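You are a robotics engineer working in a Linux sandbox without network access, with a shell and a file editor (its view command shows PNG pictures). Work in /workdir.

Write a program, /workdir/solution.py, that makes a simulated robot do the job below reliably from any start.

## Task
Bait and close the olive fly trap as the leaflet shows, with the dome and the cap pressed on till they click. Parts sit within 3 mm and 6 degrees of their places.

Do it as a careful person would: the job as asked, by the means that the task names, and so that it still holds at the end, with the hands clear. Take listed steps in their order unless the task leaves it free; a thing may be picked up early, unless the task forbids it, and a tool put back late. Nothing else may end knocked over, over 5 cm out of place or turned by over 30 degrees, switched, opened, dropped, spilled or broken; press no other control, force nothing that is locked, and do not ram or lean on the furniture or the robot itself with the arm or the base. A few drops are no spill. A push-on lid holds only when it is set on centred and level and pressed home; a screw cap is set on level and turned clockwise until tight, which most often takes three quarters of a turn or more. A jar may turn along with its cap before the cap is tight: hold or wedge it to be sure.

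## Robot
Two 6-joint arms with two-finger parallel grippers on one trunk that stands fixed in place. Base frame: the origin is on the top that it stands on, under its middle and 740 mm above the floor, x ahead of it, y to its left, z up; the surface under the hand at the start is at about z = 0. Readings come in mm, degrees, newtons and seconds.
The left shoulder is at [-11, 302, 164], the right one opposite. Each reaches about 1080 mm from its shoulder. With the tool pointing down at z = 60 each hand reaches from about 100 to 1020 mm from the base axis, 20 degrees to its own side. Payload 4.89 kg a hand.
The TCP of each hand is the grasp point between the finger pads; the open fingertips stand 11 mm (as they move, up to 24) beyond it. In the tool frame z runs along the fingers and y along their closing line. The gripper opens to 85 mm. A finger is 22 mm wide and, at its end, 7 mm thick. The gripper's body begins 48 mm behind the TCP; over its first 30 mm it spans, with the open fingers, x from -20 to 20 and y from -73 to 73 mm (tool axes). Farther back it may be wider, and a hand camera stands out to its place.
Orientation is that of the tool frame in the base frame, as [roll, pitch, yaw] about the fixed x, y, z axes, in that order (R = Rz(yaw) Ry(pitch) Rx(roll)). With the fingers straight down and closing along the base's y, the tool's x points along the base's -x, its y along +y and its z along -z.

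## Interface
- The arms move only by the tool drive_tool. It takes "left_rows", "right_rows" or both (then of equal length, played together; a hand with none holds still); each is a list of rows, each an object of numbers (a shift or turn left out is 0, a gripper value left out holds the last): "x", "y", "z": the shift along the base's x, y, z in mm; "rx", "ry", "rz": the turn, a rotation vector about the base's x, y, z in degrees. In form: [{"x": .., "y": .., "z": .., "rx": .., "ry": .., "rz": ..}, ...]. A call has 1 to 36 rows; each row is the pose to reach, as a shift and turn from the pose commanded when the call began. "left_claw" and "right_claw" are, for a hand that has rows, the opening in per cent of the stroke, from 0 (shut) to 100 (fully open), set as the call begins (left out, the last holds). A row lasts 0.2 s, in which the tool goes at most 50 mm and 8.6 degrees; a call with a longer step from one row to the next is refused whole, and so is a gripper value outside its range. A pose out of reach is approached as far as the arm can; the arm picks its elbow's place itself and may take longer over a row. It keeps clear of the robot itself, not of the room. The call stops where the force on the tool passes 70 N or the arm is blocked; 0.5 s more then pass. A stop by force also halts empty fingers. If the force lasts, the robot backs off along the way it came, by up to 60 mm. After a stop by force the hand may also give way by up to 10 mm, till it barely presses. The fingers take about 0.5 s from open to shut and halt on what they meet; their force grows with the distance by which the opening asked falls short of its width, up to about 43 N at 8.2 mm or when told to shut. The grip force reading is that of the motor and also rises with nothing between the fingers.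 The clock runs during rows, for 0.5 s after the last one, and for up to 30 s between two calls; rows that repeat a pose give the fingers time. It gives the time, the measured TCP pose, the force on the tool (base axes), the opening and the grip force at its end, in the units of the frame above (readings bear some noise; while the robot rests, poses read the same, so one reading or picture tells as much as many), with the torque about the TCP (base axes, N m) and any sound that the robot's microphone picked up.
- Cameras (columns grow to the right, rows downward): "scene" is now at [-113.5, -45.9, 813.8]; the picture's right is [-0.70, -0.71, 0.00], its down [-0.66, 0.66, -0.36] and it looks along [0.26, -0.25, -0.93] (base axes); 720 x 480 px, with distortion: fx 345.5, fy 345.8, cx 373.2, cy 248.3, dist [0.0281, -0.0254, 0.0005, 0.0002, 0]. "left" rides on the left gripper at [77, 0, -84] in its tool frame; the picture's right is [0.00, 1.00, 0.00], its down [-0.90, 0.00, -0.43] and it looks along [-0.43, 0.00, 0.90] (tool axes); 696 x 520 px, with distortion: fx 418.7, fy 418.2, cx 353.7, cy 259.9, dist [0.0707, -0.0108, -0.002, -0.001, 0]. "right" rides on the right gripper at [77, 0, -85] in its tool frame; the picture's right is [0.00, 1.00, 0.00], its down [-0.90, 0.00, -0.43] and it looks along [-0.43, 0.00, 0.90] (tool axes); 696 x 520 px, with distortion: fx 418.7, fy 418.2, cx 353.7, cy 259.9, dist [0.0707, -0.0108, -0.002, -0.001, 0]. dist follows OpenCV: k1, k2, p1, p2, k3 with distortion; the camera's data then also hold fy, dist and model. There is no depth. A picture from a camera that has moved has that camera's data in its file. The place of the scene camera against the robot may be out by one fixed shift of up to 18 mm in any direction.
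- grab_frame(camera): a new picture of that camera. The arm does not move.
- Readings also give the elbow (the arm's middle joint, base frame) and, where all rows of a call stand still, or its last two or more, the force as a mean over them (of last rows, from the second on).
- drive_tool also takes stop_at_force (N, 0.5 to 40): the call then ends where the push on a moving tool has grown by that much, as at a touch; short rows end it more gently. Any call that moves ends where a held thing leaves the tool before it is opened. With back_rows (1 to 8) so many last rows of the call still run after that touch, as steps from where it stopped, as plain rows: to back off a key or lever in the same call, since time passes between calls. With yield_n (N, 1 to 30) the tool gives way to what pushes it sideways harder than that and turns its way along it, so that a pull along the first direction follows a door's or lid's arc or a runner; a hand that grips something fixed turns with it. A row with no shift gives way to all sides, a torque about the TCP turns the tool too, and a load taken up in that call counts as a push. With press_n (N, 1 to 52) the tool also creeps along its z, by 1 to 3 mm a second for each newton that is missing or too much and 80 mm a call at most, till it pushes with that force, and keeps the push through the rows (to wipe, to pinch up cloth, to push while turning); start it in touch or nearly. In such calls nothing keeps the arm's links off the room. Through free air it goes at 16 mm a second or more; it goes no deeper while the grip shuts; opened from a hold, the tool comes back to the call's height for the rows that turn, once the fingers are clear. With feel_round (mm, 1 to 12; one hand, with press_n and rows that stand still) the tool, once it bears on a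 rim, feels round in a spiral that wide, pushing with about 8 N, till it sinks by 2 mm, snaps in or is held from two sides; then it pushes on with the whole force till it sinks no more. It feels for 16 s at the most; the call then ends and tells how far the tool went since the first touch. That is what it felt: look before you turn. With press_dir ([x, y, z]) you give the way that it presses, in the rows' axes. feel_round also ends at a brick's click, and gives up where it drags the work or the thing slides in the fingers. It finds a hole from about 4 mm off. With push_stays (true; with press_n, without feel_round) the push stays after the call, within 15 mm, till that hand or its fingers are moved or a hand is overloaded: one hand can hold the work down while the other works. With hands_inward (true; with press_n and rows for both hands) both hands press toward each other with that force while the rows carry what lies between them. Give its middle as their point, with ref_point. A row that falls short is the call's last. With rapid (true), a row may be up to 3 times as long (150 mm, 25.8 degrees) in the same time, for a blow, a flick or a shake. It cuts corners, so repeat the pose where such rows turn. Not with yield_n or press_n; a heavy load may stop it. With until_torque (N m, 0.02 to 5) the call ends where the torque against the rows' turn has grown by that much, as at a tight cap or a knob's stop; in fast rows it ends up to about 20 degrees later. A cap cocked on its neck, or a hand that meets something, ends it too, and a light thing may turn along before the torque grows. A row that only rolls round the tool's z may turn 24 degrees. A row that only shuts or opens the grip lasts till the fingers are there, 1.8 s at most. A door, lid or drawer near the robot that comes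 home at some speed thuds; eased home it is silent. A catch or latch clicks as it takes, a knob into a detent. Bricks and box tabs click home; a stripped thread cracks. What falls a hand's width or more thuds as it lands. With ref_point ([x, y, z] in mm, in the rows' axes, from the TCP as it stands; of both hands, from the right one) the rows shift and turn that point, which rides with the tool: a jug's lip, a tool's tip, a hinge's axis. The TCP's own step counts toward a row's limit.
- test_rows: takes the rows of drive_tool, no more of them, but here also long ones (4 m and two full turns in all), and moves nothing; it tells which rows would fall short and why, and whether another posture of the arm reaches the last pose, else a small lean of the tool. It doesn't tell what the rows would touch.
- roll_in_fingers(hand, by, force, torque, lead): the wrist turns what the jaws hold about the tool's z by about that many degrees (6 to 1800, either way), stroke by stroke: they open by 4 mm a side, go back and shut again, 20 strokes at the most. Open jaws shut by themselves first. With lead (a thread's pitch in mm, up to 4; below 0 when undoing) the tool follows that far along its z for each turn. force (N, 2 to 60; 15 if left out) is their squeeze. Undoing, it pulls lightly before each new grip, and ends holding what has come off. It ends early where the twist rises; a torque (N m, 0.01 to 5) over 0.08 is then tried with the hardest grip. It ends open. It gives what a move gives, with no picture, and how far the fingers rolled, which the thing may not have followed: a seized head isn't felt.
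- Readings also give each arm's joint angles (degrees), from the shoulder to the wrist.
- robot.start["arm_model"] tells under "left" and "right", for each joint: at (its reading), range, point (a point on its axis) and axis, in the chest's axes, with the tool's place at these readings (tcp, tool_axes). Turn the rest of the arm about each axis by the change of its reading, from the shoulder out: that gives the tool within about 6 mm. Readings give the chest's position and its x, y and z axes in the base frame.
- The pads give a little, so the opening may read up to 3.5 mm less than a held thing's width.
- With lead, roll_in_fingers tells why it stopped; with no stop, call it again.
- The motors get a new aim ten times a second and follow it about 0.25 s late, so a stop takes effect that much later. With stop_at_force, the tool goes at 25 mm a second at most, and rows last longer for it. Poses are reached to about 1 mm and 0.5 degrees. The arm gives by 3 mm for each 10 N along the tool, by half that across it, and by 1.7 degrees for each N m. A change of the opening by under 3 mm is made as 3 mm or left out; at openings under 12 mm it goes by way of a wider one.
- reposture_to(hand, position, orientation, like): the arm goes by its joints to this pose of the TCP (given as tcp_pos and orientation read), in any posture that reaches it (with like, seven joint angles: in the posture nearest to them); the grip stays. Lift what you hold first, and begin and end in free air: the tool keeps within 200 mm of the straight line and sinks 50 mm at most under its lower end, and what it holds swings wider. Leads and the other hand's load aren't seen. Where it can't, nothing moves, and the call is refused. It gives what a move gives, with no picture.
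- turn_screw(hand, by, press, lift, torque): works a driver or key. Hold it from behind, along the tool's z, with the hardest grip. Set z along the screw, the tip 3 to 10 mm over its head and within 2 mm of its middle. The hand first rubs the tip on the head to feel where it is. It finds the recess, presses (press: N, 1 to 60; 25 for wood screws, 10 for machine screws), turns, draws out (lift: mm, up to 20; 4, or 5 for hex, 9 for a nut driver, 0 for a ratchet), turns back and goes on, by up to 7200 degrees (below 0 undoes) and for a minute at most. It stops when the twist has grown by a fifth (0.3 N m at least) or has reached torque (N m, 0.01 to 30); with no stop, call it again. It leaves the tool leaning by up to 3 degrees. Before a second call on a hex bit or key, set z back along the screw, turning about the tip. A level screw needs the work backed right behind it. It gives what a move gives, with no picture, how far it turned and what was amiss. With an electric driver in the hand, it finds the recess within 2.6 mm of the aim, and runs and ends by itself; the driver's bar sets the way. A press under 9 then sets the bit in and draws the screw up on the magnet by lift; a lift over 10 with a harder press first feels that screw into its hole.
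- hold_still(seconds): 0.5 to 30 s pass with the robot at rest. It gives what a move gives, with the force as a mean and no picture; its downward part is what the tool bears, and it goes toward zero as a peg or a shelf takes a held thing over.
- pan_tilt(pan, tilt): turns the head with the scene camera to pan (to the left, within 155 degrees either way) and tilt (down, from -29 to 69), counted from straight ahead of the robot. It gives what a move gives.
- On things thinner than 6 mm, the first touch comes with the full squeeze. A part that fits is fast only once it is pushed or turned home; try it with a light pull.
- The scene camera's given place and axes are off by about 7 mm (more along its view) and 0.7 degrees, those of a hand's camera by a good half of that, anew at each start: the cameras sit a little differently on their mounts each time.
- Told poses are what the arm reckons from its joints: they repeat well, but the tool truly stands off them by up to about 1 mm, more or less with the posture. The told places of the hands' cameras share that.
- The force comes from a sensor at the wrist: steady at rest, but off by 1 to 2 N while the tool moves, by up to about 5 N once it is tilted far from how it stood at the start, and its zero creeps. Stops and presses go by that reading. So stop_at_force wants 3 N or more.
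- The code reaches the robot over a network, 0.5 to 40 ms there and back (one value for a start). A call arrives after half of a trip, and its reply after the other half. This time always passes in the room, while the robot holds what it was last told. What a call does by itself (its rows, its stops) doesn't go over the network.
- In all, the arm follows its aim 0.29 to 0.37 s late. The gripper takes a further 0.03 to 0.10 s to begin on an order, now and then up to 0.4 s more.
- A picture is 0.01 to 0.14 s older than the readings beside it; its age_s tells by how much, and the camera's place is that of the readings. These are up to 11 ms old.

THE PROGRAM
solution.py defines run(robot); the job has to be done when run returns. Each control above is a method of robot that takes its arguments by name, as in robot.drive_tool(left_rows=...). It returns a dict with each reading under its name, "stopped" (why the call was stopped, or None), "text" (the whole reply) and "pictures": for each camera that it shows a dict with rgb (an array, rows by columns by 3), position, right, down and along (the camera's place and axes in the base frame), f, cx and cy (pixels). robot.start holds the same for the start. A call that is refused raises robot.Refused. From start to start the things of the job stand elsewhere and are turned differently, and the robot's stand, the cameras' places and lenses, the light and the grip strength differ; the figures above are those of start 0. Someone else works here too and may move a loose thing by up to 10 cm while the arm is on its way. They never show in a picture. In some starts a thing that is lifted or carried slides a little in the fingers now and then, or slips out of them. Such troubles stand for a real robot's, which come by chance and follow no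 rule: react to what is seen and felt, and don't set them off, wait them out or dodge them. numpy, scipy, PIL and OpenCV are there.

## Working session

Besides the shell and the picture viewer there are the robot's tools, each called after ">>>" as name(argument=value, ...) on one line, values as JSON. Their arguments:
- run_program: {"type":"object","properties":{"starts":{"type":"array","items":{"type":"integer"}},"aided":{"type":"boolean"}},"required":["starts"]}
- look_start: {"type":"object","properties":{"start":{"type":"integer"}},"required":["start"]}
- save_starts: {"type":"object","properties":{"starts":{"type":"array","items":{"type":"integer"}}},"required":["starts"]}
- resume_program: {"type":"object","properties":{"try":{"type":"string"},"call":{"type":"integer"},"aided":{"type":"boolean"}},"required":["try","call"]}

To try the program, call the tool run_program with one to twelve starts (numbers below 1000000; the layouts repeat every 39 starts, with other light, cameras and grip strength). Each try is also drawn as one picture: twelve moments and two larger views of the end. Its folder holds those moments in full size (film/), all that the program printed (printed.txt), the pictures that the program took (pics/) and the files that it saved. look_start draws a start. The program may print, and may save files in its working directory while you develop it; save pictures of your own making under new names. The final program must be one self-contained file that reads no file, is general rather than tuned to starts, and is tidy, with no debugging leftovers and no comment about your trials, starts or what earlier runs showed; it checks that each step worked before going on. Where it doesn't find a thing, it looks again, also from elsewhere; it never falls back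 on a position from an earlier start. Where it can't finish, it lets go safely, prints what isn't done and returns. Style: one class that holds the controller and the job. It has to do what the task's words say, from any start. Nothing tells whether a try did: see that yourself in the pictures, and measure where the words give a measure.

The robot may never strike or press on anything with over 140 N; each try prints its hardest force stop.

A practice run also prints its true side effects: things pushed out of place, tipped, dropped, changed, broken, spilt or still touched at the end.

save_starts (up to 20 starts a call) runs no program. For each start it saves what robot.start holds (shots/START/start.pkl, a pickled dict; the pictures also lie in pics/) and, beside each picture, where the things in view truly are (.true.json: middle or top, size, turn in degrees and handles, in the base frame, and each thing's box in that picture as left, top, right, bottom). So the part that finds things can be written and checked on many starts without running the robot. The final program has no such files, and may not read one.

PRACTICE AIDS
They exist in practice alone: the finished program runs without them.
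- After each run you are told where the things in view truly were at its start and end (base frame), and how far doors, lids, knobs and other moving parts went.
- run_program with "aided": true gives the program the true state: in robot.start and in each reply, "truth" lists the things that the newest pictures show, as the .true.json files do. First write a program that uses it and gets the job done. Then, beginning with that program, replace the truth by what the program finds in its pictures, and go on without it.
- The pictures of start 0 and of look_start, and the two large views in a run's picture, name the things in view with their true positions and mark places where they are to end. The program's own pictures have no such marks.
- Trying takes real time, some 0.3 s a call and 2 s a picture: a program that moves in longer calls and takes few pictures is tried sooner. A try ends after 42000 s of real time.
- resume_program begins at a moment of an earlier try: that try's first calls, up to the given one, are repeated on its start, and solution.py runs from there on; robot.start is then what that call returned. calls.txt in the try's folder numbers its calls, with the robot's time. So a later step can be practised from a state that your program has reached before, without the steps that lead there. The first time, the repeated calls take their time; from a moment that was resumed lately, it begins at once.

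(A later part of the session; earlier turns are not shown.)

View /workdir/dev/sheet.jpg

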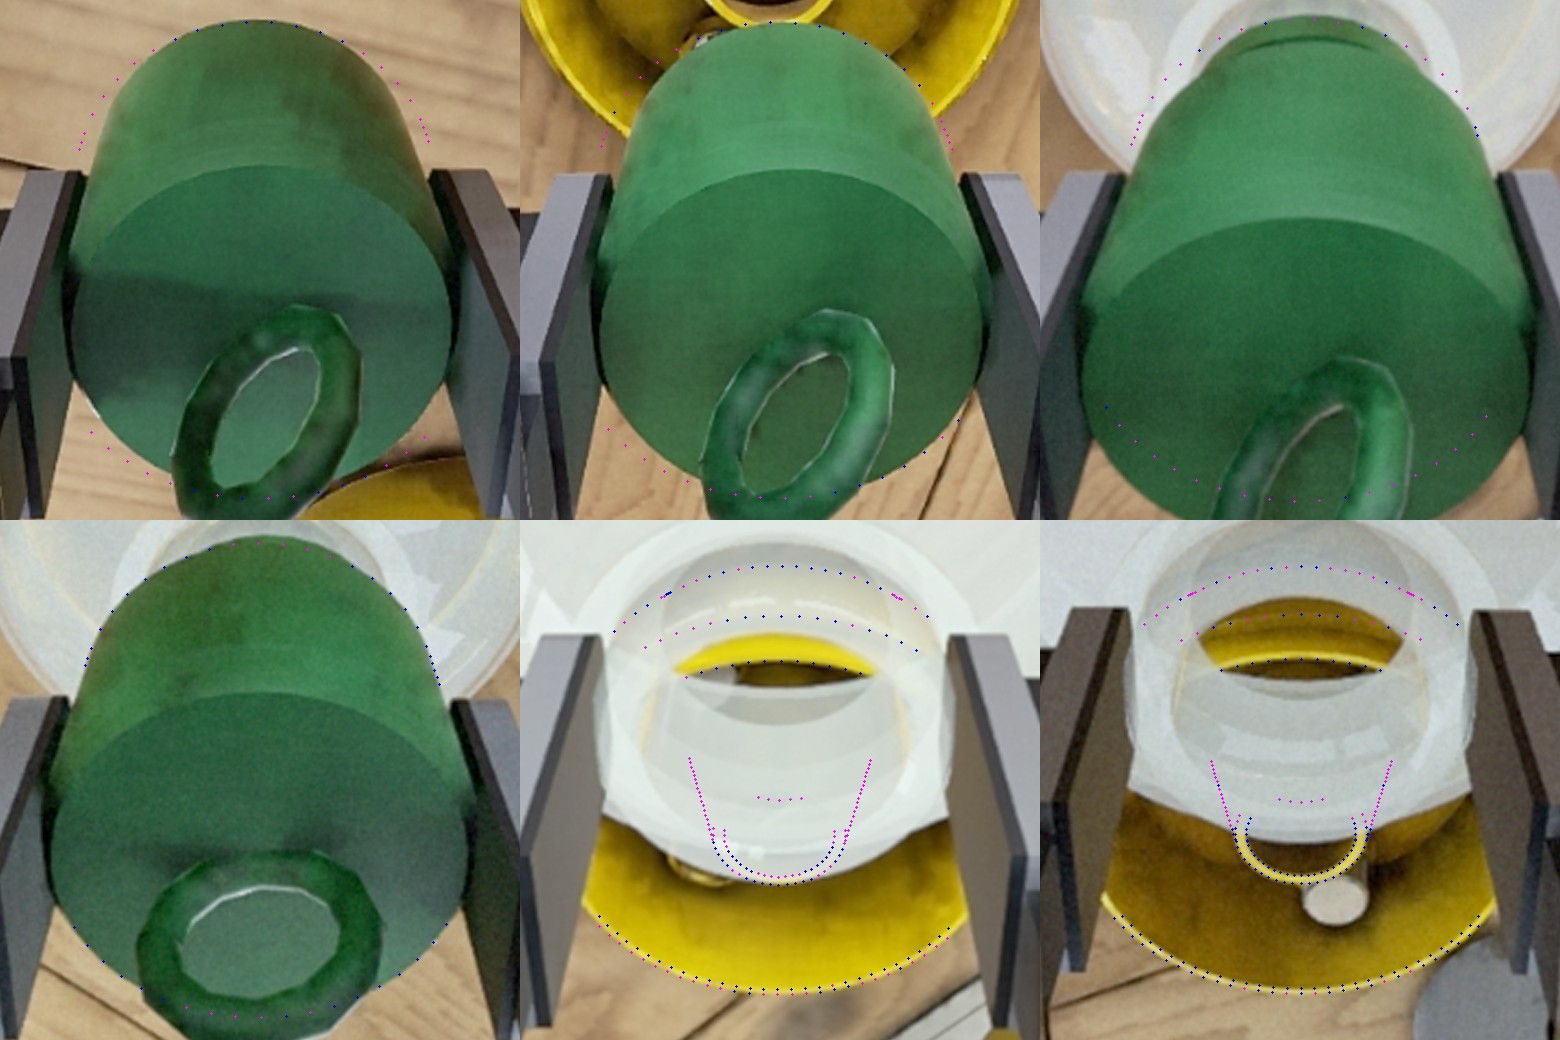

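```bash
cd /workdir/dev && wc -l p*.py dbg.py && cat p0_head.py p1_move.py
```

```text
  176 p0_head.py
  243 p1_move.py
  296 p2_see.py
  440 p3_job.py
    2 p4_run.py
   24 plan_test.py
   25 plot.py
   51 dbg.py
 1257 total
"""Bait and close the olive fly trap.

Tablets go into the bowl's cups, the dome is snapped on, basket and lure go into its neck and
the cap is snapped on. Lengths are in mm, angles in degrees and forces in N.

Every part is a turned shape, so its pose is a foot (the middle of its underside) and an axis.
A grip is such a pose in the tool's frame. A tool pose is x, y, z, two leans and a yaw; with no
lean the fingers point straight down and the hand's camera stands on the side opposite the yaw.
"""
from functools import lru_cache
from types import SimpleNamespace

import cv2
import numpy as np
from scipy.optimize import least_squares
from scipy.spatial.transform import Rotation

UP = np.array([0.0, 0.0, 1.0])
RAISED = np.array([0.0, 0.0, 1.0, 0.0, 0.0, 0.0])
DOWN = np.diag([-1.0, 1.0, -1.0])
YAWS = np.arange(0, 360, 15)

# The robot: shoulders, the side to which each arm is offset, and balls that cover fixed parts.
SHOULDERS = {'left': np.array([60.0, 420.0, 164.0]), 'right': np.array([60.0, -420.0, 164.0])}
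OFFSET_SIDE = {'left': -1, 'right': 1}
HOUSING, HOUSING_RADIUS = (75, 150), 78
OTHER = {'left': 'right', 'right': 'left'}
FIXED_BALLS = np.array(
    [(0, 0, 15, 64), (0, 0, 65, 45), (38, 0, 96, 28), (-65, 0, 96, 48)]
    + [((107 - z) / 8, 0, z, 32) for z in range(110, 860, 45)]
    + [(60, y, z, r) for y in (420, -420) for z, r in ((15, 80), (90, 66), (164, 72))], float)
# Rest poses, as bearing and distance from the shoulder, and height.
RESTS = {'left': [(-45, 430, 620)],
         'right': [(b, 460, 450) for b in (15, -25, -65, -105, -145)] + [(b, 460, 600) for b in (35, 55)]}

# Half sections (radius, height), running outward along the underside and back over the top.
SECTIONS = {
    'bowl': [(26.7, 0), (61, 0), (64.7, 8), (66.3, 34), (62.5, 34), (62, 42), (61.2, 42.8),
             (58.8, 43), (57.5, 4), (29, 4), (18.2, 42), (15.1, 42)],
    'cup': [(13.6, 0), (13.6, 7.8), (12, 7.8), (10.6, 6.6), (10.6, 0)],
    'tablet': [(0, 0), (9, 0), (10, 1), (10, 21), (9, 22), (0, 22)],
    'dome': [(64, 0), (66.6, 0), (66.8, 11.6), (63.5, 31), (61.2, 46.2), (48.5, 63.7), (22, 73),
             (22, 82), (26.6, 82), (26.6, 85.3), (22, 85.3), (22, 93.3), (20.4, 95.3), (16, 95),
             (15.9, 71.3)],
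    'basket': [(0, 0), (12.8, 0), (14.6, 1.5), (14.6, 30), (21, 30), (21, 38), (12.2, 38),
               (12.2, 4), (0, 4)],
    'lure': [(0, 0), (8.4, 0), (10, 1.5), (10, 42.5), (8.4, 44), (0, 44)],
    'cap': [(22, 0), (26.3, 0), (26.1, 30), (24.1, 34.7), (0, 39), (0, 30), (22, 30)],
}
CUP_RING = 44
LOOP_HEIGHT, LOOP_RADIUS, LOOP_WIRE = 46.5, 10.25, 2.6
COLOURS = {'bowl': 'yellow', 'tablet': 'white', 'dome': 'white', 'basket': 'green',
           'lure': 'red', 'cap': 'green'}
STEPS = ('tablet', 'tablet', 'tablet', 'dome', 'basket', 'lure', 'cap')
# Width of each part where it is gripped, and height of the fingertips over its foot.
GRIPS = {'tablet': (20, 10), 'dome': (44, 86), 'basket': (42, 31), 'lure': (20, 36), 'cap': (52, 12)}
LEANING_GRIPS = {'tablet': (20, 10), 'dome': (53, 79.5), 'basket': (42, 29), 'lure': (20, 28), 'cap': (52, 14)}
# Height of each part's foot when it is home, and of the rim that it has to pass.
SEATS = {'bowl': (0, 0), 'tablet': (4, 12), 'dome': (34, 43), 'basket': (99, 129),
         'lure': (103, 137), 'cap': (118, 129)}
SNAPS = ('dome', 'cap')


class Setback(Exception):
    """A step did not work out."""


class NoWay(Setback):
    """The working arm cannot get to where it is needed."""


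def turn(axis, degrees):
    """Rotation matrix about an axis."""
    return Rotation.from_rotvec(np.multiply(axis, degrees), degrees=True).as_matrix()


def unit(vector):
    return vector / (np.linalg.norm(vector, axis=-1, keepdims=True) + 1e-9)


def bearing(degrees):
    """Level unit vector, or one for each angle."""
    angle = np.radians(degrees)
    return np.stack([np.cos(angle), np.sin(angle), 0 * angle], -1)


def direction(vector):
    """Angle of a vector seen from above."""
    return np.degrees(np.arctan2(vector[..., 1], vector[..., 0]))


def apart(a, b):
    """Level distance between places."""
    return np.linalg.norm(np.asarray(a)[..., :2] - np.asarray(b)[..., :2], axis=-1)


def wrap(degrees):
    return (degrees + 180) % 360 - 180


def slant(axis):
    """Smallest turn, as a rotation vector, that takes the vertical to the axis."""
    return unit(np.cross(UP, axis) + [1e-7, 0, 0]) * np.degrees(np.arccos(np.clip(axis[2], -1, 1)))


def upright_to(axis):
    return turn(slant(axis), 1)


def tool_axes(pose):
    """The tool's axes at a pose, or at each of several."""
    return turn(UP, pose[..., 5:]) @ turn(pose[..., 3:] * [1, 1, 0], 1) @ DOWN


def tool_pose(place, axes):
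    tipped = slant(-axes[:, 2])
    yaw = direction(-turn(tipped, -1) @ axes[:, 0])
    return np.r_[place, (turn(UP, -yaw) @ tipped)[:2], yaw]


def fingertip(opening):
    """How far the fingertips stand beyond the TCP."""
    return np.sqrt(56.8 ** 2 - (opening / 2 - 5.5) ** 2) - 32.1


def part_at(kind, foot, axis=UP):
    return SimpleNamespace(kind=kind, foot=np.array(foot, float), axis=np.array(axis, float))


def extent(kind):
    """Radius and height."""
    return np.max(SECTIONS[kind], axis=0)


def middle(part):
    return part.foot + part.axis * extent(part.kind)[1] / 2


def surface(part, step):
    """Points round each corner of a part's section, some degrees apart."""
    rings = [r * bearing(np.arange(0, 360, step)) + z * UP for r, z in SECTIONS[part.kind]]
    return part.foot + np.concatenate(rings) @ upright_to(part.axis).T


@lru_cache(None)
def distance_map(kind):
    """Distance from a part's hull, by height (from 100 under its foot) and radius."""
    section = SECTIONS[kind] + [(0, 0)] + [(LOOP_RADIUS + LOOP_WIRE, 58), (0, 60)] * (kind == 'cap')
    hull = cv2.convexHull(np.int32(section + [(0, extent(kind)[1])]) + [0, 100])
    return cv2.distanceTransform(cv2.fillConvexPoly(np.ones((320, 200), np.uint8), hull, 0), cv2.DIST_L2, 5)


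def distance_from(part, points):
    height = (points - part.foot) @ part.axis
    radius = np.sqrt(np.maximum(((points - part.foot) ** 2).sum(-1) - height ** 2, 0))
    return distance_map(part.kind)[np.clip(height + 100.5, 0, 319).astype(int), np.clip(radius + 0.5, 0, 199).astype(int)]


def grip_on(kind, lean=0):
    """The grip on a standing part. Tablets sit off centre, so that the fingers clear the bowl's wall."""
    width, height = (LEANING_GRIPS if lean else GRIPS)[kind]
    axis = (turn([0, 1, 0], lean) @ DOWN).T @ UP
    pad = np.array([-3 * (kind == 'tablet' and not lean), 0, fingertip(width) - 5])
    grip = part_at(kind, pad - axis * (height + 5), axis)
    grip.width, grip.lean, grip.loop = width, lean, 0
    return grip


def standing(grip, foot, yaws):
    """Tool poses, one for each yaw, at which a gripped part stands upright at a place."""
    poses = np.zeros((len(yaws), 6))
    poses[:, 3:5], poses[:, 5] = -slant(DOWN @ grip.axis)[:2], yaws
    poses[:, :3] = foot - tool_axes(poses) @ grip.foot
    return poses


class TrapJob:
    """Finds the parts, plans the arms' ways and builds the trap, with one hand at work at a time."""

    def __init__(self, robot):
        self.robot = robot
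        self.reading = robot.start
        self.aims = {hand: tool_pose(*self.measured(hand)) for hand in SHOULDERS}
        self.hand = 'right'
        self.mounts = {camera: np.zeros(6) for camera in ('left', 'right', 'scene')}
        self.wood = dict.fromkeys(self.mounts, (0.24, 0.41))
        self.calibrated = set()
        self.overview = None
        self.leaflet = None
        self.loose = []
        self.bowl = None
        self.cups = None
        self.filled = []
        self.done = []
        self.barred = []
        self.held = None
        self.unloaded = 0
        self.clicked = False

    # ------------------------------------------------------------------ room

    @staticmethod
    def heading(hand, poses):
        """Bearing of the arm's plane, and the wrist's place."""
        wrist = poses[..., :3] - 242 * tool_axes(poses)[..., 2]
        offset = np.degrees(np.arcsin(134 / np.maximum(apart(wrist, SHOULDERS[hand]), 134)))
        return direction(wrist - SHOULDERS[hand]) - OFFSET_SIDE[hand] * offset, wrist

    def swing(self, hand):
        """The headings between which an arm can swing before its shoulder's housing meets a tall part."""
        headings = np.r_[self.heading(hand, self.aims[hand])[0], np.arange(-168, 169, 2)]
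        centres = SHOULDERS[hand] + OFFSET_SIDE[hand] * bearing(headings + 90)[:, None] * np.array(HOUSING)[:, None]
        gaps = self.from_things(np.insert(centres, 3, HOUSING_RADIUS, 2), self.loose + self.trap())
        blocked = headings[gaps < min(0, gaps[0] - 1)]
        return max(blocked[blocked < headings[0]], default=-168), min(blocked[blocked > headings[0]], default=168)

    def arm_balls(self, hand, poses):
        """Balls that cover an arm at each pose, and how far the pose lies within its reach."""
        shoulder = SHOULDERS[hand]
        heading, wrist = self.heading(hand, poses)
        ahead, aside = bearing(heading), OFFSET_SIDE[hand] * bearing(heading + 90)
        knuckle = wrist - 100 * unit(np.cross(tool_axes(poses)[..., 2], bearing(heading + 90)))
        end = knuckle - 134 * aside
        length = np.linalg.norm(end - shoulder, axis=1)
        rise = (np.arctan2(end[:, 2] - shoulder[2], ((end - shoulder) * ahead).sum(1))
                + np.arccos(np.clip((425 ** 2 - 392 ** 2 + length ** 2) / (2 * 425 * length), -1, 1)))[:, None]
        elbow = shoulder + 425 * (ahead * np.cos(rise) + UP * np.sin(rise))
        balls = [(shoulder + aside * out, HOUSING_RADIUS) for out in HOUSING]
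        balls += [(shoulder + 138 * aside + (elbow - shoulder) * t, 56) for t in np.linspace(0.2, 1, 6)]
        balls += [(elbow + (end - elbow) * t, 48) for t in np.linspace(0, 0.85, 6)]
        balls += [(centre, 56) for centre in (end, knuckle, wrist)]
        low, high = self.swing(hand)
        reach = np.min([800 - length, np.linalg.norm(end - shoulder - 20 * UP, axis=1) - 148,
                        3 * (173 - abs(wrap(poses[:, 5] - heading))), 3 * (heading - low), 3 * (high - heading)], 0)
        return np.stack([np.c_[centre, np.full(len(poses), r)] for centre, r in balls], 1), reach

    @staticmethod
    def hand_balls(poses, opening, grip=None):
        """Balls that cover a hand, its camera and what it holds at each pose."""
        y, z = opening / 2, fingertip(opening)
        finger = [(x, y + out, z - back, r) for x in (-5, 5) for out, back, r in ((4, 5, 6), (7, 20, 9))]
        finger += [(0, y + 12, z - 40, 17), (0, 35 + 0.4 * y, -62, 22)]
        balls = np.r_[finger, np.multiply(finger, [1, -1, 1, 1]),
                      [(0, 0, -88, 40), (0, 0, -140, 42), (0, 0, -190, 42), (45, 0, -120, 25), (77, 0, -100, 26)]]
        if grip:
            skin = surface(grip, 30 if grip.kind == 'dome' else 60)
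            balls = np.r_[balls, np.c_[skin, np.zeros(len(skin))]]
        centres = poses[:, None, :3] + np.einsum('nij,mj->nmi', tool_axes(poses), balls[:, :3])
        return np.concatenate([centres, np.broadcast_to(balls[:, 3:], (len(poses), len(balls), 1))], 2)

    @staticmethod
    def between(some, others):
        """Least gap, for each pose, between two sets of balls."""
        a, b = some[..., :, None, :], others[..., None, :, :]
        return (np.sqrt(sum((a[..., i] - b[..., i]) ** 2 for i in range(3))) - a[..., 3] - b[..., 3]).min((-1, -2))

    def whole_arm(self, hand, poses):
        return np.concatenate([self.arm_balls(hand, poses)[0], self.hand_balls(poses, 85)], 1)

    def from_things(self, balls, things):
        """Least gap, for each pose, to some parts, the leaflet and the row of things beside it."""
        points = balls[..., :3]
        gaps = [np.full(points.shape[:-1], 200.0)] + [distance_from(thing, points) for thing in things]
        if self.leaflet:
            back, left, up = np.moveaxis((points - self.leaflet.foot) @ turn(UP, self.leaflet.yaw), -1, 0)
            gaps.append(np.max([0.5 * up - 0.866 * back, abs(left) - 215, up - 270], 0))
            row = np.max([-30 - back, left + 250, up - 115], 0)
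            gaps.append(np.maximum(row, balls[..., 3] + 8 + np.maximum(row, -70) / 10))
        return (np.min(gaps, 0) - balls[..., 3]).min(-1)

    def room(self, hand, poses, opening, grip=None, things=None, alone=False):
        """For each pose, the hand's gap to the things, and the margin that the robot leaves it."""
        things = self.loose + self.trap() if things is None else things
        arm, reach = self.arm_balls(hand, poses)
        tool = self.hand_balls(poses, opening, grip)
        margins = [reach, self.between(tool, arm[:, :8]), self.from_things(arm[:, 2:], self.loose + self.trap()),
                   self.between(np.concatenate([tool, arm[:, 8:]], 1), FIXED_BALLS),
                   4 * np.where(tool[..., 3] > 0, tool[..., 2] - tool[..., 3], 99).min(1)]
        if not alone:
            idle = self.whole_arm(OTHER[hand], self.aims[OTHER[hand]][None])
            margins.append(self.between(np.concatenate([tool, arm], 1), idle))
        return self.from_things(tool, things), np.min(margins, 0)

    def merit(self, hand, poses, opening, target=None, rise=80, **options):
        """How well a hand can go straight down to each pose at a target; below zero it cannot."""
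        spared = self.trap() if target is self.bowl else [target]
        things = [thing for thing in self.loose + self.trap() if not any(
            other and other.kind == thing.kind and apart(other.foot, thing.foot) < 1 for other in spared)]
        column = np.concatenate([poses + RAISED * rise * share for share in (0, 0.3, 0.6, 1)])
        gap, margin = (v.reshape(4, -1).min(0) for v in self.room(hand, column, opening, things=things, **options))
        facing = np.cos(np.radians(poses[:, 5] - self.leaflet.yaw))
        worth = np.minimum(gap, 20) + 0.4 * np.minimum(margin, 30) + 2 * (1 + facing)
        return np.where((gap > 0) & (margin > 0), worth, np.minimum(gap, margin) - 1)

    def ranked(self, poses, opening, target=None, **options):
        """The poses that the working hand can go down to, the best and nearest first."""
        merit = self.merit(self.hand, poses, opening, target, **options)
        turns = abs(self.unwound(poses)[:, 5] - self.unwound(self.aims[self.hand])[5])
        return poses[[i for i in np.argsort(0.03 * turns - merit) if merit[i] > 0]]

    def unwound(self, poses):
        """The poses with their yaws counted the way that the working wrist can turn."""
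        poses, heading = np.array(poses, float), self.heading(self.hand, poses)[0]
        poses[..., 5] = heading + wrap(poses[..., 5] - heading)
        return poses

    def line(self, start, goal, step=40, curved=False):
        """Poses one row apart, on a straight line or on a curve round the shoulder."""
        start, goal = self.unwound(start), self.unwound(goal)
        shoulder = SHOULDERS[self.hand]
        (near, far), (first, last) = (f(np.array([start[:3], goal[:3]]) - shoulder) for f in (
            lambda v: apart(v, 0 * v), direction))
        length = np.linalg.norm(np.r_[goal[:3] - start[:3], curved * max(near, far) * np.radians(last - first)])
        count = int(max(length / step, np.linalg.norm(goal[3:] - start[3:]) / 7.5)) + 1
        share = np.arange(1, count + 1)[:, None] / count
        poses = start + (goal - start) * share
        if curved:
            poses[:, :2] = (shoulder + (near + (far - near) * share) * bearing(first + (last - first) * share[:, 0]))[:, :2]
        return poses

    def route(self, goal, opening):
        """Poses that lead up, across at the lowest clear height, and down to a goal; None if there is no way."""
        start = self.aims[self.hand]
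        under = -self.hand_balls(np.array([goal]) * (1 - RAISED), opening, self.held)[0, :, 2].min()
        lowest = min(start[2], goal[2])
        if apart(start, goal) > 40:
            lowest = max(lowest, under + (60 if self.held else 110))
        for height in np.arange(lowest, max(lowest, 480) + 1, 25):
            first, last = (pose + RAISED * max(height - pose[2], 0) for pose in (start, goal))
            for curved in (False, True):
                gap, margin = self.room(self.hand, np.r_[[first], self.line(first, last, 15, curved)], opening, self.held)
                if gap.min() > (18 if apart(start, goal) > 40 else 4) and margin.min() > min(margin[0] - 1, 0):
                    return np.r_[self.line(start, first), self.line(first, last, curved=curved), self.line(last, goal)]
        return None

    # ------------------------------------------------------------------ moving

    def measured(self, hand):
        """Place and axes of a tool as last read."""
        return (np.array(self.reading[hand + '_tcp_pos'], float),
                Rotation.from_euler('xyz', self.reading[hand + '_orientation'], degrees=True).as_matrix())

    def read(self, name):
        return self.reading[f'{self.hand}_{name}']

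    def rows(self, poses):
        """Poses as shifts and turns from the working hand's present aim."""
        aim = self.unwound(self.aims[self.hand])
        turns = Rotation.from_matrix(tool_axes(poses) @ tool_axes(aim).T).as_rotvec(degrees=True)
        long_way = abs(self.unwound(poses)[:, 5] - aim[5] - turns[:, 2]) > 180
        turns[long_way] -= 360 * unit(turns[long_way])
        rows = np.c_[poses[:, :3] - aim[:3], turns].tolist()
        return {self.hand + '_rows': [dict(zip(('x', 'y', 'z', 'rx', 'ry', 'rz'), row)) for row in rows]}

    def in_reach(self, poses):
        sparse = poses[np.unique(np.linspace(0, len(poses) - 1, 30).round().astype(int))]
        return 'fall short' not in self.robot.test_rows(**self.rows(sparse))['text']

    def drive(self, poses, opening=None, loaded=False, **options):
        """Run the working hand through poses; tells whether it got to the last one."""
        if opening is not None:
            options[self.hand + '_claw'] = float(np.clip(opening / 0.85, 0, 100))
        for i in range(0, len(poses), 20):
            aim = poses[i:i + 20][-1]
            self.reading = self.robot.drive_tool(**self.rows(poses[i:i + 20]), **options)
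            self.clicked |= 'snap' in str(self.reading.get('heard'))
            pose = tool_pose(*self.measured(self.hand))
            miss = self.unwound(pose) - self.unwound(aim)
            arrived = not self.reading['stopped'] and (loaded or np.linalg.norm(miss[:3]) < 5)
            self.aims[self.hand] = aim + miss * 0.4 * (not loaded) if arrived else pose
            if self.held and self.read('opening') < self.held.width - 9:
                kind, self.held = self.held.kind, None
                raise Setback(f'the {kind} slipped out of the fingers')
            if not arrived:
                return False
        return True

    def move(self, goal, step=40, opening=None):
        """Go straight to a pose and settle there."""
        if not self.drive(np.r_[self.line(self.aims[self.hand], goal, step), [goal]], opening):
            raise Setback(f"the arm was stopped: {self.reading['stopped']}")

    def rise(self, height):
        self.move(self.aims[self.hand] + RAISED * height, 20)

    def set_fingers(self, opening):
        self.drive(np.array([self.aims[self.hand]] * 4), opening, loaded=True)

    def travel(self, goals, opening=None, depth=0):
        """Go to the first goal that has a clear way, and from which the hand can sink some more."""
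        for goal in goals[:8]:
            way = self.route(goal, max(self.read('opening'), opening or 0))
            if way is not None and self.in_reach(np.r_[way, self.line(goal, goal - RAISED * depth)]):
                if not self.drive(np.r_[way, [goal] * 2], opening):
                    raise Setback(f"the arm was stopped: {self.reading['stopped']}")
                return goal
        raise NoWay('there is no clear way for the arm')

    def rests(self, hand):
        return np.array([[*(SHOULDERS[hand] + reach * bearing(angle))[:2], height, 0, 0, angle - 17 * OFFSET_SIDE[hand]]
                         for angle, reach, height in RESTS[hand]])

    def use(self, hand, poses):
        """Put a hand to work, and rest the other one clear of the poses that the work needs."""
        self.hand = idle = OTHER[hand]
        work = self.whole_arm(hand, np.concatenate([poses + RAISED * h for h in (0, 80, 160)])).reshape(-1, 4)
        rests = self.rests(idle)
        way = np.linalg.norm(rests[:, :3] - self.aims[idle][:3], axis=1)
        worth = np.minimum(self.between(self.whole_arm(idle, rests), work), 70) - 0.01 * way
        try:
            for i in np.argsort(-worth):
                if way[i] < 5:
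                    break
                if self.route(rests[i], 85) is not None:
                    self.travel(rests[i:i + 1])
                    break
        finally:
            self.hand = hand
```

```bash
cd /workdir/dev && cat p2_see.py
```

```text
    # ------------------------------------------------------------------ seeing

    def make_view(self, camera, picture):
        """A picture with its camera, its colour masks and the pixels free of the fingers."""
        left, _, right = np.linalg.svd(np.column_stack([picture[k] for k in ('right', 'down', 'along')]))
        rgb = cv2.GaussianBlur(np.asarray(picture['rgb'], np.float32), (0, 0), 0.7)
        view = SimpleNamespace(
            camera=camera, place=np.array(picture['position'], float), axes=left @ right,
            focus=np.array([picture['f'], picture['fy']]), dist=picture['dist'],
            centre=np.array([picture['cx'], picture['cy']]), tone=np.sqrt(rgb + 6))
        r, g, b = np.log(rgb + 6).transpose(2, 0, 1)
        warm, gold = r - g, g - b
        wood = (warm > 0.12) & (warm < 0.5) & (gold > 0.25) & (gold < 0.9) & (g > 4.2)
        if wood.mean() > 0.1:
            self.wood[camera] = np.median(warm[wood]), np.median(gold[wood])
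        warm, gold = warm - self.wood[camera][0], gold - self.wood[camera][1]
        view.masks = {
            'wood': (warm + gold > -0.25) & (warm > -0.13) & (warm < 0.4) & (gold < 0.6),
            'white': (warm + gold < -0.35) & (warm > -0.42) & (warm < 0) & (g > 4.0),
            'green': warm < -0.55,
            'red': (warm > 0.5) & (warm - gold > 0.55),
            'print': gold - warm > 0.17}
        solid = ((gold > 0.6) & (warm > -0.4) & (warm < 0.45)).astype(np.uint8)
        for outline in cv2.findContours(solid, cv2.RETR_EXTERNAL, cv2.CHAIN_APPROX_SIMPLE)[0]:
            cv2.fillConvexPoly(solid, cv2.convexHull(outline), 1)
        view.masks['yellow'] = solid > 0
        view.free = np.ones(g.shape, np.uint8)
        if camera != 'scene':
            place, axes = self.measured(camera)
            opening = self.reading[camera + '_opening']
            y, z = opening / 2, fingertip(opening)
            corners = np.array([(x, *corner) for x in (-12, 12) for corner in (
                (y - 1, z + 1), (y + 9, z + 1), (y + 20, z - 14), (75, -40), (y - 1, -40))])
            for side in (1, -1):
                pixels = self.project(view, place + (corners * [1, side, 1]) @ axes.T)
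                cv2.fillConvexPoly(view.free, cv2.convexHull(pixels.astype(np.int32)), 0)
        view.open = view.free.copy()
        if self.held and camera == self.hand:
            cv2.fillConvexPoly(view.open, self.silhouette(view, self.in_hand()).astype(np.int32), 0)
        return view

    def look(self, camera=None):
        camera = camera or self.hand
        return self.make_view(camera, self.robot.grab_frame(camera=camera)['pictures'][camera])

    def eye(self, view, mount=None):
        """Place and axes of a view's camera, with the error of its mount taken out."""
        mount = self.mounts[view.camera] if mount is None else mount
        if view.camera == 'scene':
            return view.place + mount[:3], view.axes
        return view.place + view.axes @ mount[:3], view.axes @ turn(mount[3:], 1)

    def project(self, view, points, mount=None):
        place, axes = self.eye(view, mount)
        local = (points - place) @ axes
        flat = np.clip(local[..., :2] / np.maximum(local[..., 2:], 1), -2, 2)
        x, y = flat[..., 0], flat[..., 1]
        k1, k2, p1, p2, k3 = view.dist
        rr = np.minimum(x * x + y * y, 2)
        gain = 1 + rr * (k1 + rr * (k2 + rr * k3))
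        return view.centre + view.focus * np.stack(
            [x * gain + 2 * p1 * x * y + p2 * (rr + 2 * x * x),
             y * gain + 2 * p2 * x * y + p1 * (rr + 2 * y * y)], -1)

    @staticmethod
    def sample(image, pixels):
        """Values of an image at pixels given as rows by columns by 2; zero outside it."""
        return cv2.remap(image.astype(np.float32), pixels.astype(np.float32), None, cv2.INTER_LINEAR)

    def silhouette(self, view, part):
        """Convex outline of a part in a view."""
        return cv2.convexHull(self.project(view, surface(part, 15)).astype(np.float32))[:, 0]

    def overlap(self, view, part):
        """How a part's outline covers the pixels of its colour; None if it is mostly unseen."""
        outline = self.silhouette(view, part)
        area = cv2.contourArea(outline)
        band = int(np.clip(np.sqrt(area) / 6, 2, 20) + 0.5)
        low = np.maximum(outline.min(0).astype(int) - band - 1, 0)
        high = np.maximum(outline.max(0).astype(int) + band + 2, 0)
        window = np.s_[low[1]:high[1], low[0]:high[0]]
        free = view.open[window] > 0
        if area < 10 or free.sum() < area / 2:
            return None
        shape = cv2.fillConvexPoly(np.zeros(free.shape, np.uint8), ((outline - low) * 16).astype(np.int32), 1, shift=4)
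        grown = cv2.distanceTransform(1 - shape, cv2.DIST_L2, 3) <= band
        inside, around = free & (shape > 0), free & grown & (shape == 0)
        colour, wood = view.masks[COLOURS[part.kind]][window], view.masks['wood'][window]
        if inside.sum() < area / 2 or not around.any():
            return None
        core = cv2.distanceTransform(shape, cv2.DIST_L2, 3) > band
        blob = (colour & grown | core) & free
        drift = np.argwhere(blob).mean(0) - np.argwhere(inside).mean(0) if blob.any() else np.zeros(2)
        return SimpleNamespace(
            score=colour[inside].mean() - colour[around].mean(), drift=drift[::-1],
            seen=inside.sum() / area, bare=wood[inside].mean(), ground=wood[around].mean())

    def centre_on(self, view, part):
        """Slide a part level until its outline covers its colour; gives it with its overlap."""
        for _ in range(10):
            cover = self.overlap(view, part)
            if cover is None or np.linalg.norm(cover.drift) < 0.25:
                break
            pixels = self.project(view, middle(part) + np.array([[0, 0, 0], [1, 0, 0], [0, 1, 0]]))
            step = np.linalg.lstsq((pixels[1:] - pixels[0]).T, cover.drift, rcond=None)[0]
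            part = part_at(part.kind, part.foot + np.r_[step, 0], part.axis)
        part.cover = cover
        return part

    def spot(self, view, kind, floor=0):
        """All the parts of one kind that a view shows standing at a height, best first."""
        radius, height = extent(kind)
        cell = max(2.5, radius / 10)
        x, y = np.meshgrid(np.arange(-250, 850, cell), np.arange(-800, 750, cell))
        grid = np.stack([x, y, np.full(x.shape, floor + height * 0.45)], -1)
        plan = self.sample(view.masks[COLOURS[kind]] * view.open, self.project(view, grid))
        spread = radius / cell
        blobs = cv2.GaussianBlur(plan, (0, 0), spread * 0.6) - cv2.GaussianBlur(plan, (0, 0), spread * 1.5)
        peaks = (blobs > 0.2) & (blobs == cv2.dilate(blobs, np.ones((9, 9))))
        found = [self.centre_on(view, part_at(kind, [*at[:2], floor]))
                 for at in grid[peaks][np.argsort(-blobs[peaks])][:25]]
        found = [p for p in found if p.cover and p.cover.score > 0.55 and p.cover.ground > 0.4]
        return sorted(found, key=lambda p: -p.cover.score)

    def spot_leaflet(self, view):
        """Middle of the leaflet's front edge, the way it leans back, and how well that fits."""
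        printed = [(-150, 195), (-49, 193), (52, 180), (153, 180), (-150, 48), (-49, 46), (52, 55), (153, 45)]
        blank = [(s, t) for s in (-200, -100, 0, 103, 203) for t in (15, 100, 165)]
        marks = {'print': [(t / 2, -s, t * 0.866) for s, t in printed],
                 'white': [(t / 2, -s, t * 0.866) for s, t in blank],
                 'wood': [(-20, s, 0) for s in range(-200, 201, 50)]}
        soft = {name: cv2.GaussianBlur(view.masks[name].astype(np.float32), (0, 0), 2.5) for name in marks}

        def best(xs, ys, yaws):
            feet = np.stack(np.meshgrid(xs, ys, [0]), -1).reshape(-1, 1, 3)
            scores = np.array([sum(
                self.sample(soft[name], self.project(view, feet + points @ turn(UP, yaw).T)).mean(1)
                for name, points in marks.items()) for yaw in yaws])
            i, j = np.unravel_index(scores.argmax(), scores.shape)
            return feet[j, 0], yaws[i], scores[i, j] / 3

        foot, yaw, _ = best(np.arange(200, 750, 16), np.arange(-500, 500, 16), np.arange(-60, 80, 5))
        steps = np.arange(-15, 16, 3)
        foot, yaw, score = best(foot[0] + steps, foot[1] + steps, yaw + steps / 3)
        return SimpleNamespace(foot=foot.astype(float), yaw=yaw, score=score)

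    @staticmethod
    def edges(part, eye):
        """Points and directions, in the part's own frame, of the edges that an eye can see."""
        section = np.array(SECTIONS[part.kind], float)
        run = np.roll(section, -1, 0) - section
        normal = unit(run[:, ::-1] * [1, -1])
        eye = (eye - part.foot) @ upright_to(part.axis)
        away, toward = np.hypot(*eye[:2]) + 1e-6, direction(eye)
        lean = normal[:, 1] * (eye[2] - section[:, 1]) - normal[:, 0] * section[:, 0]
        points, ways = [], []
        for i, (r, z) in enumerate(section):
            angles = np.arange(0, 360, 4 if r > 30 else 7.5)
            before, after = (normal[j, 0] * away * np.cos(np.radians(angles)) + lean[j] > 0 for j in (i - 1, i))
            sharp = normal[i] @ normal[i - 1] < 0.5
            convex = run[i - 1, 0] * run[i, 1] > run[i - 1, 1] * run[i, 0]
            angles = toward + angles[((before != after) | (before & sharp)) & convex & (r > 0)]
            points.append(r * bearing(angles) + z * UP)
            ways.append(bearing(angles + 90))
            length = np.linalg.norm(run[i])
            if length > 3 and r > 0 and abs(lean[i]) < abs(normal[i, 0]) * away:
                along = section[i] + np.arange(1, length - 0.9, 2)[:, None] * run[i] / length
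                for side in (1, -1):
                    out = bearing(toward + side * np.degrees(np.arccos(-lean[i] / normal[i, 0] / away)))
                    points.append(along[:, :1] * out + along[:, 1:] * UP)
                    ways.append(np.tile((run[i, 0] * out + run[i, 1] * UP) / length, (len(along), 1)))
        points, ways = np.concatenate(points), np.concatenate(ways)
        seen = ~TrapJob.hidden(part.kind, points, eye)
        return points[seen], ways[seen]

    @staticmethod
    def hidden(kind, points, eye):
        """Which points a part hides from an eye, all in the part's own frame."""
        solid = cv2.fillPoly(np.zeros((420, 300), np.uint8), [np.int32(np.array(SECTIONS[kind]) * 4) + [0, 8]], 1)
        rays = points[:, None] + unit(eye - points)[:, None] * np.arange(2, 100, 1.5)[:, None]
        cells = np.stack([np.hypot(rays[..., 0], rays[..., 1]), rays[..., 2] + 2], -1) * 4
        return TrapJob.sample(cv2.erode(solid, np.ones((3, 3))), cells).max(1) > 0.5

    def trace(self, view, part, reach, others=()):
        """Pair the part's edge points with the picture's edges, up to some mm away."""
        eye = self.eye(view)[0]
        local, ways = self.edges(part, eye)
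        axes = upright_to(part.axis)
        points = part.foot + local @ axes.T
        pixels = self.project(view, points)
        normals = unit(self.project(view, points + 0.1 * ways @ axes.T) - pixels)[:, ::-1] * [1, -1]
        reach = max(reach * view.focus[0] / np.linalg.norm(middle(part) - eye), 1.5)
        steps = np.arange(-reach - 1.5, reach + 1.6, 0.5)
        lines = pixels[:, None] + normals[:, None] * steps[:, None]
        tone = sum(self.sample(view.tone, lines + k * normals[:, None, ::-1] * [1, -1]) for k in (-1, 0, 1)) / 3
        change = tone[:, 4:] - tone[:, :-4]
        slope = np.linalg.norm(change - 0.6 * change.mean(2, keepdims=True), axis=2)
        steps, inner = steps[3:-3], slope[:, 1:-1]
        crest = (inner >= slope[:, :-2]) & (inner > slope[:, 2:])
        worth = crest * np.minimum(inner, 1.5) * np.exp(-(steps / reach) ** 2)
        rows, k = np.arange(len(points)), worth.argmax(1)
        a, b, c = slope[rows, k], slope[rows, k + 1], slope[rows, k + 2]
        shift = steps[k] + 0.25 * (c - a) / np.maximum(2 * b - a - c, 1e-6)
        usable = self.sample(view.free, lines[:, [0, -1]]).min(1) > 0.99
        for other in others:
            frame = upright_to(other.axis)
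            usable &= ~self.hidden(other.kind, (points - other.foot) @ frame, (eye - other.foot) @ frame)
        weight = np.clip(b / 0.8, 0, 1) * (worth[rows, k] > 0.08)
        return SimpleNamespace(
            local=local[usable], normals=normals[usable], weight=weight[usable],
            pixels=(pixels + normals * np.clip(shift, -reach, reach)[:, None])[usable])

    def refine(self, views, part, slack, reaches=(4, 2, 1), others=(), frame=np.eye(3),
               mount_slack=(0,) * 6):
        """Fit a part's edges to views of one camera, and that camera's mount where it has slack.

        The slack says how far the part may be off: along the frame's x, y, z and tipped about
        its x and y.
        The fitted part carries the share of its edges that the pictures bear out.
        """
        camera, pivot = views[0].camera, middle(part)
        slack = np.r_[slack, mount_slack]
        free, start = slack > 0, self.mounts[camera]

        def unpack(values):
            change = np.zeros(11)
            change[free] = values * slack[free]
            tip = turn(frame[:, :2] @ change[3:5], 1)
            foot = pivot + frame @ change[:3] + tip @ (part.foot - pivot)
            return part_at(part.kind, foot, tip @ part.axis), start + change[5:]

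        def misses(values):
            moved, mount = unpack(values)
            axes = upright_to(moved.axis)
            return np.concatenate([
                ((self.project(view, moved.foot + t.local @ axes.T, mount) - t.pixels) * t.normals).sum(1)
                for view, t in zip(views, traces)])

        values, fitted = np.zeros(free.sum()), part
        for reach in reaches:
            traces = [self.trace(view, fitted, reach, others) for view in views]
            weight = np.concatenate([t.weight for t in traces])
            for scale in (2 * reach, reach, reach):
                trust = weight / np.sqrt(1 + (misses(values) / scale) ** 2) / (1 + reach)
                values = least_squares(lambda v: np.r_[misses(v) * trust, v], values, method='lm').x
            fitted, self.mounts[camera] = unpack(values)
        fitted.borne_out = np.sum((abs(misses(values)) < 1.2) & (weight > 0.2))
        fitted.support = fitted.borne_out / max(len(weight), 20)
        return fitted

    def cup_angle(self, view, bowl):
        """Bearing of one of the bowl's three cups, by their bright rims or the tablets in them."""
        angles = np.arange(0, 360, 2)
        centres = (bowl.foot + CUP_RING * bearing(angles))[:, None]
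        ring = bearing(np.arange(0, 360, 20))
        eye = self.eye(view)[0] - bowl.foot
        light = np.log(view.tone[..., 0])
        white = view.masks['white']

        def read(image, radius, height):
            return self.sample(image, self.project(view, centres + radius * ring + height * UP))

        rims = (centres + 12.3 * ring + 12 * UP - bowl.foot).reshape(-1, 3)
        seen = ~self.hidden('bowl', rims, eye).reshape(len(angles), -1) & (read(view.free & ~white, 12.3, 12) > 0.99)
        rise = read(light, 12.3, 12) - (read(light, 8, 8) + read(light, 16, 12)) / 2
        evidence = (np.clip(rise, -0.12, 0.12) * seen).mean(1) + 0.1 * read(white & view.free, 7, 26).mean(1)
        angle = angles[evidence.reshape(3, -1).sum(0).argmax()]
        sure, turns = [1e-3], [0]
        for about in angle + np.array([0, 120, 240]):
            if read(white & view.free, 7, 26)[about // 2].mean() < 0.3:
                cup = self.refine([view], part_at('cup', self.cup_place(bowl, about)), (0.3, 3, 0, 0, 0),
                                  (1.5, 1, 0.7), [bowl], turn(UP, about))
                sure.append(cup.borne_out * (cup.support > 0.45))
                turns.append(wrap(direction(cup.foot - bowl.foot) - about))
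        return angle + np.average(turns, weights=sure)

    @staticmethod
    def cup_place(bowl, angle):
        return bowl.foot + CUP_RING * bearing(angle) + 4 * UP

    def loop_angle(self, view, cap):
        """Bearing of the plane of the cap's hanging loop."""
        angles, around = np.arange(0, 180, 2), np.radians(np.arange(-30, 211, 10))[:, None]
        axes = upright_to(cap.axis)
        level = (bearing(angles) @ axes.T)[:, None]
        out = level * np.cos(around) + cap.axis * np.sin(around)
        core = cap.foot + LOOP_HEIGHT * cap.axis + LOOP_RADIUS * out
        side = unit(np.cross(cap.axis * np.cos(around) - level * np.sin(around), core - self.eye(view)[0]))
        score = 0
        for sign in (1, -1):
            inner, outer = (self.sample(view.tone, self.project(view, core + sign * (LOOP_WIRE + r) * side))
                            for r in (-0.4, 0.4))
            score = score + np.minimum(np.linalg.norm(outer - inner, axis=2), 1.5).mean(1)
        return angles[(score + np.roll(score, 1) + np.roll(score, -1)).argmax()]
```

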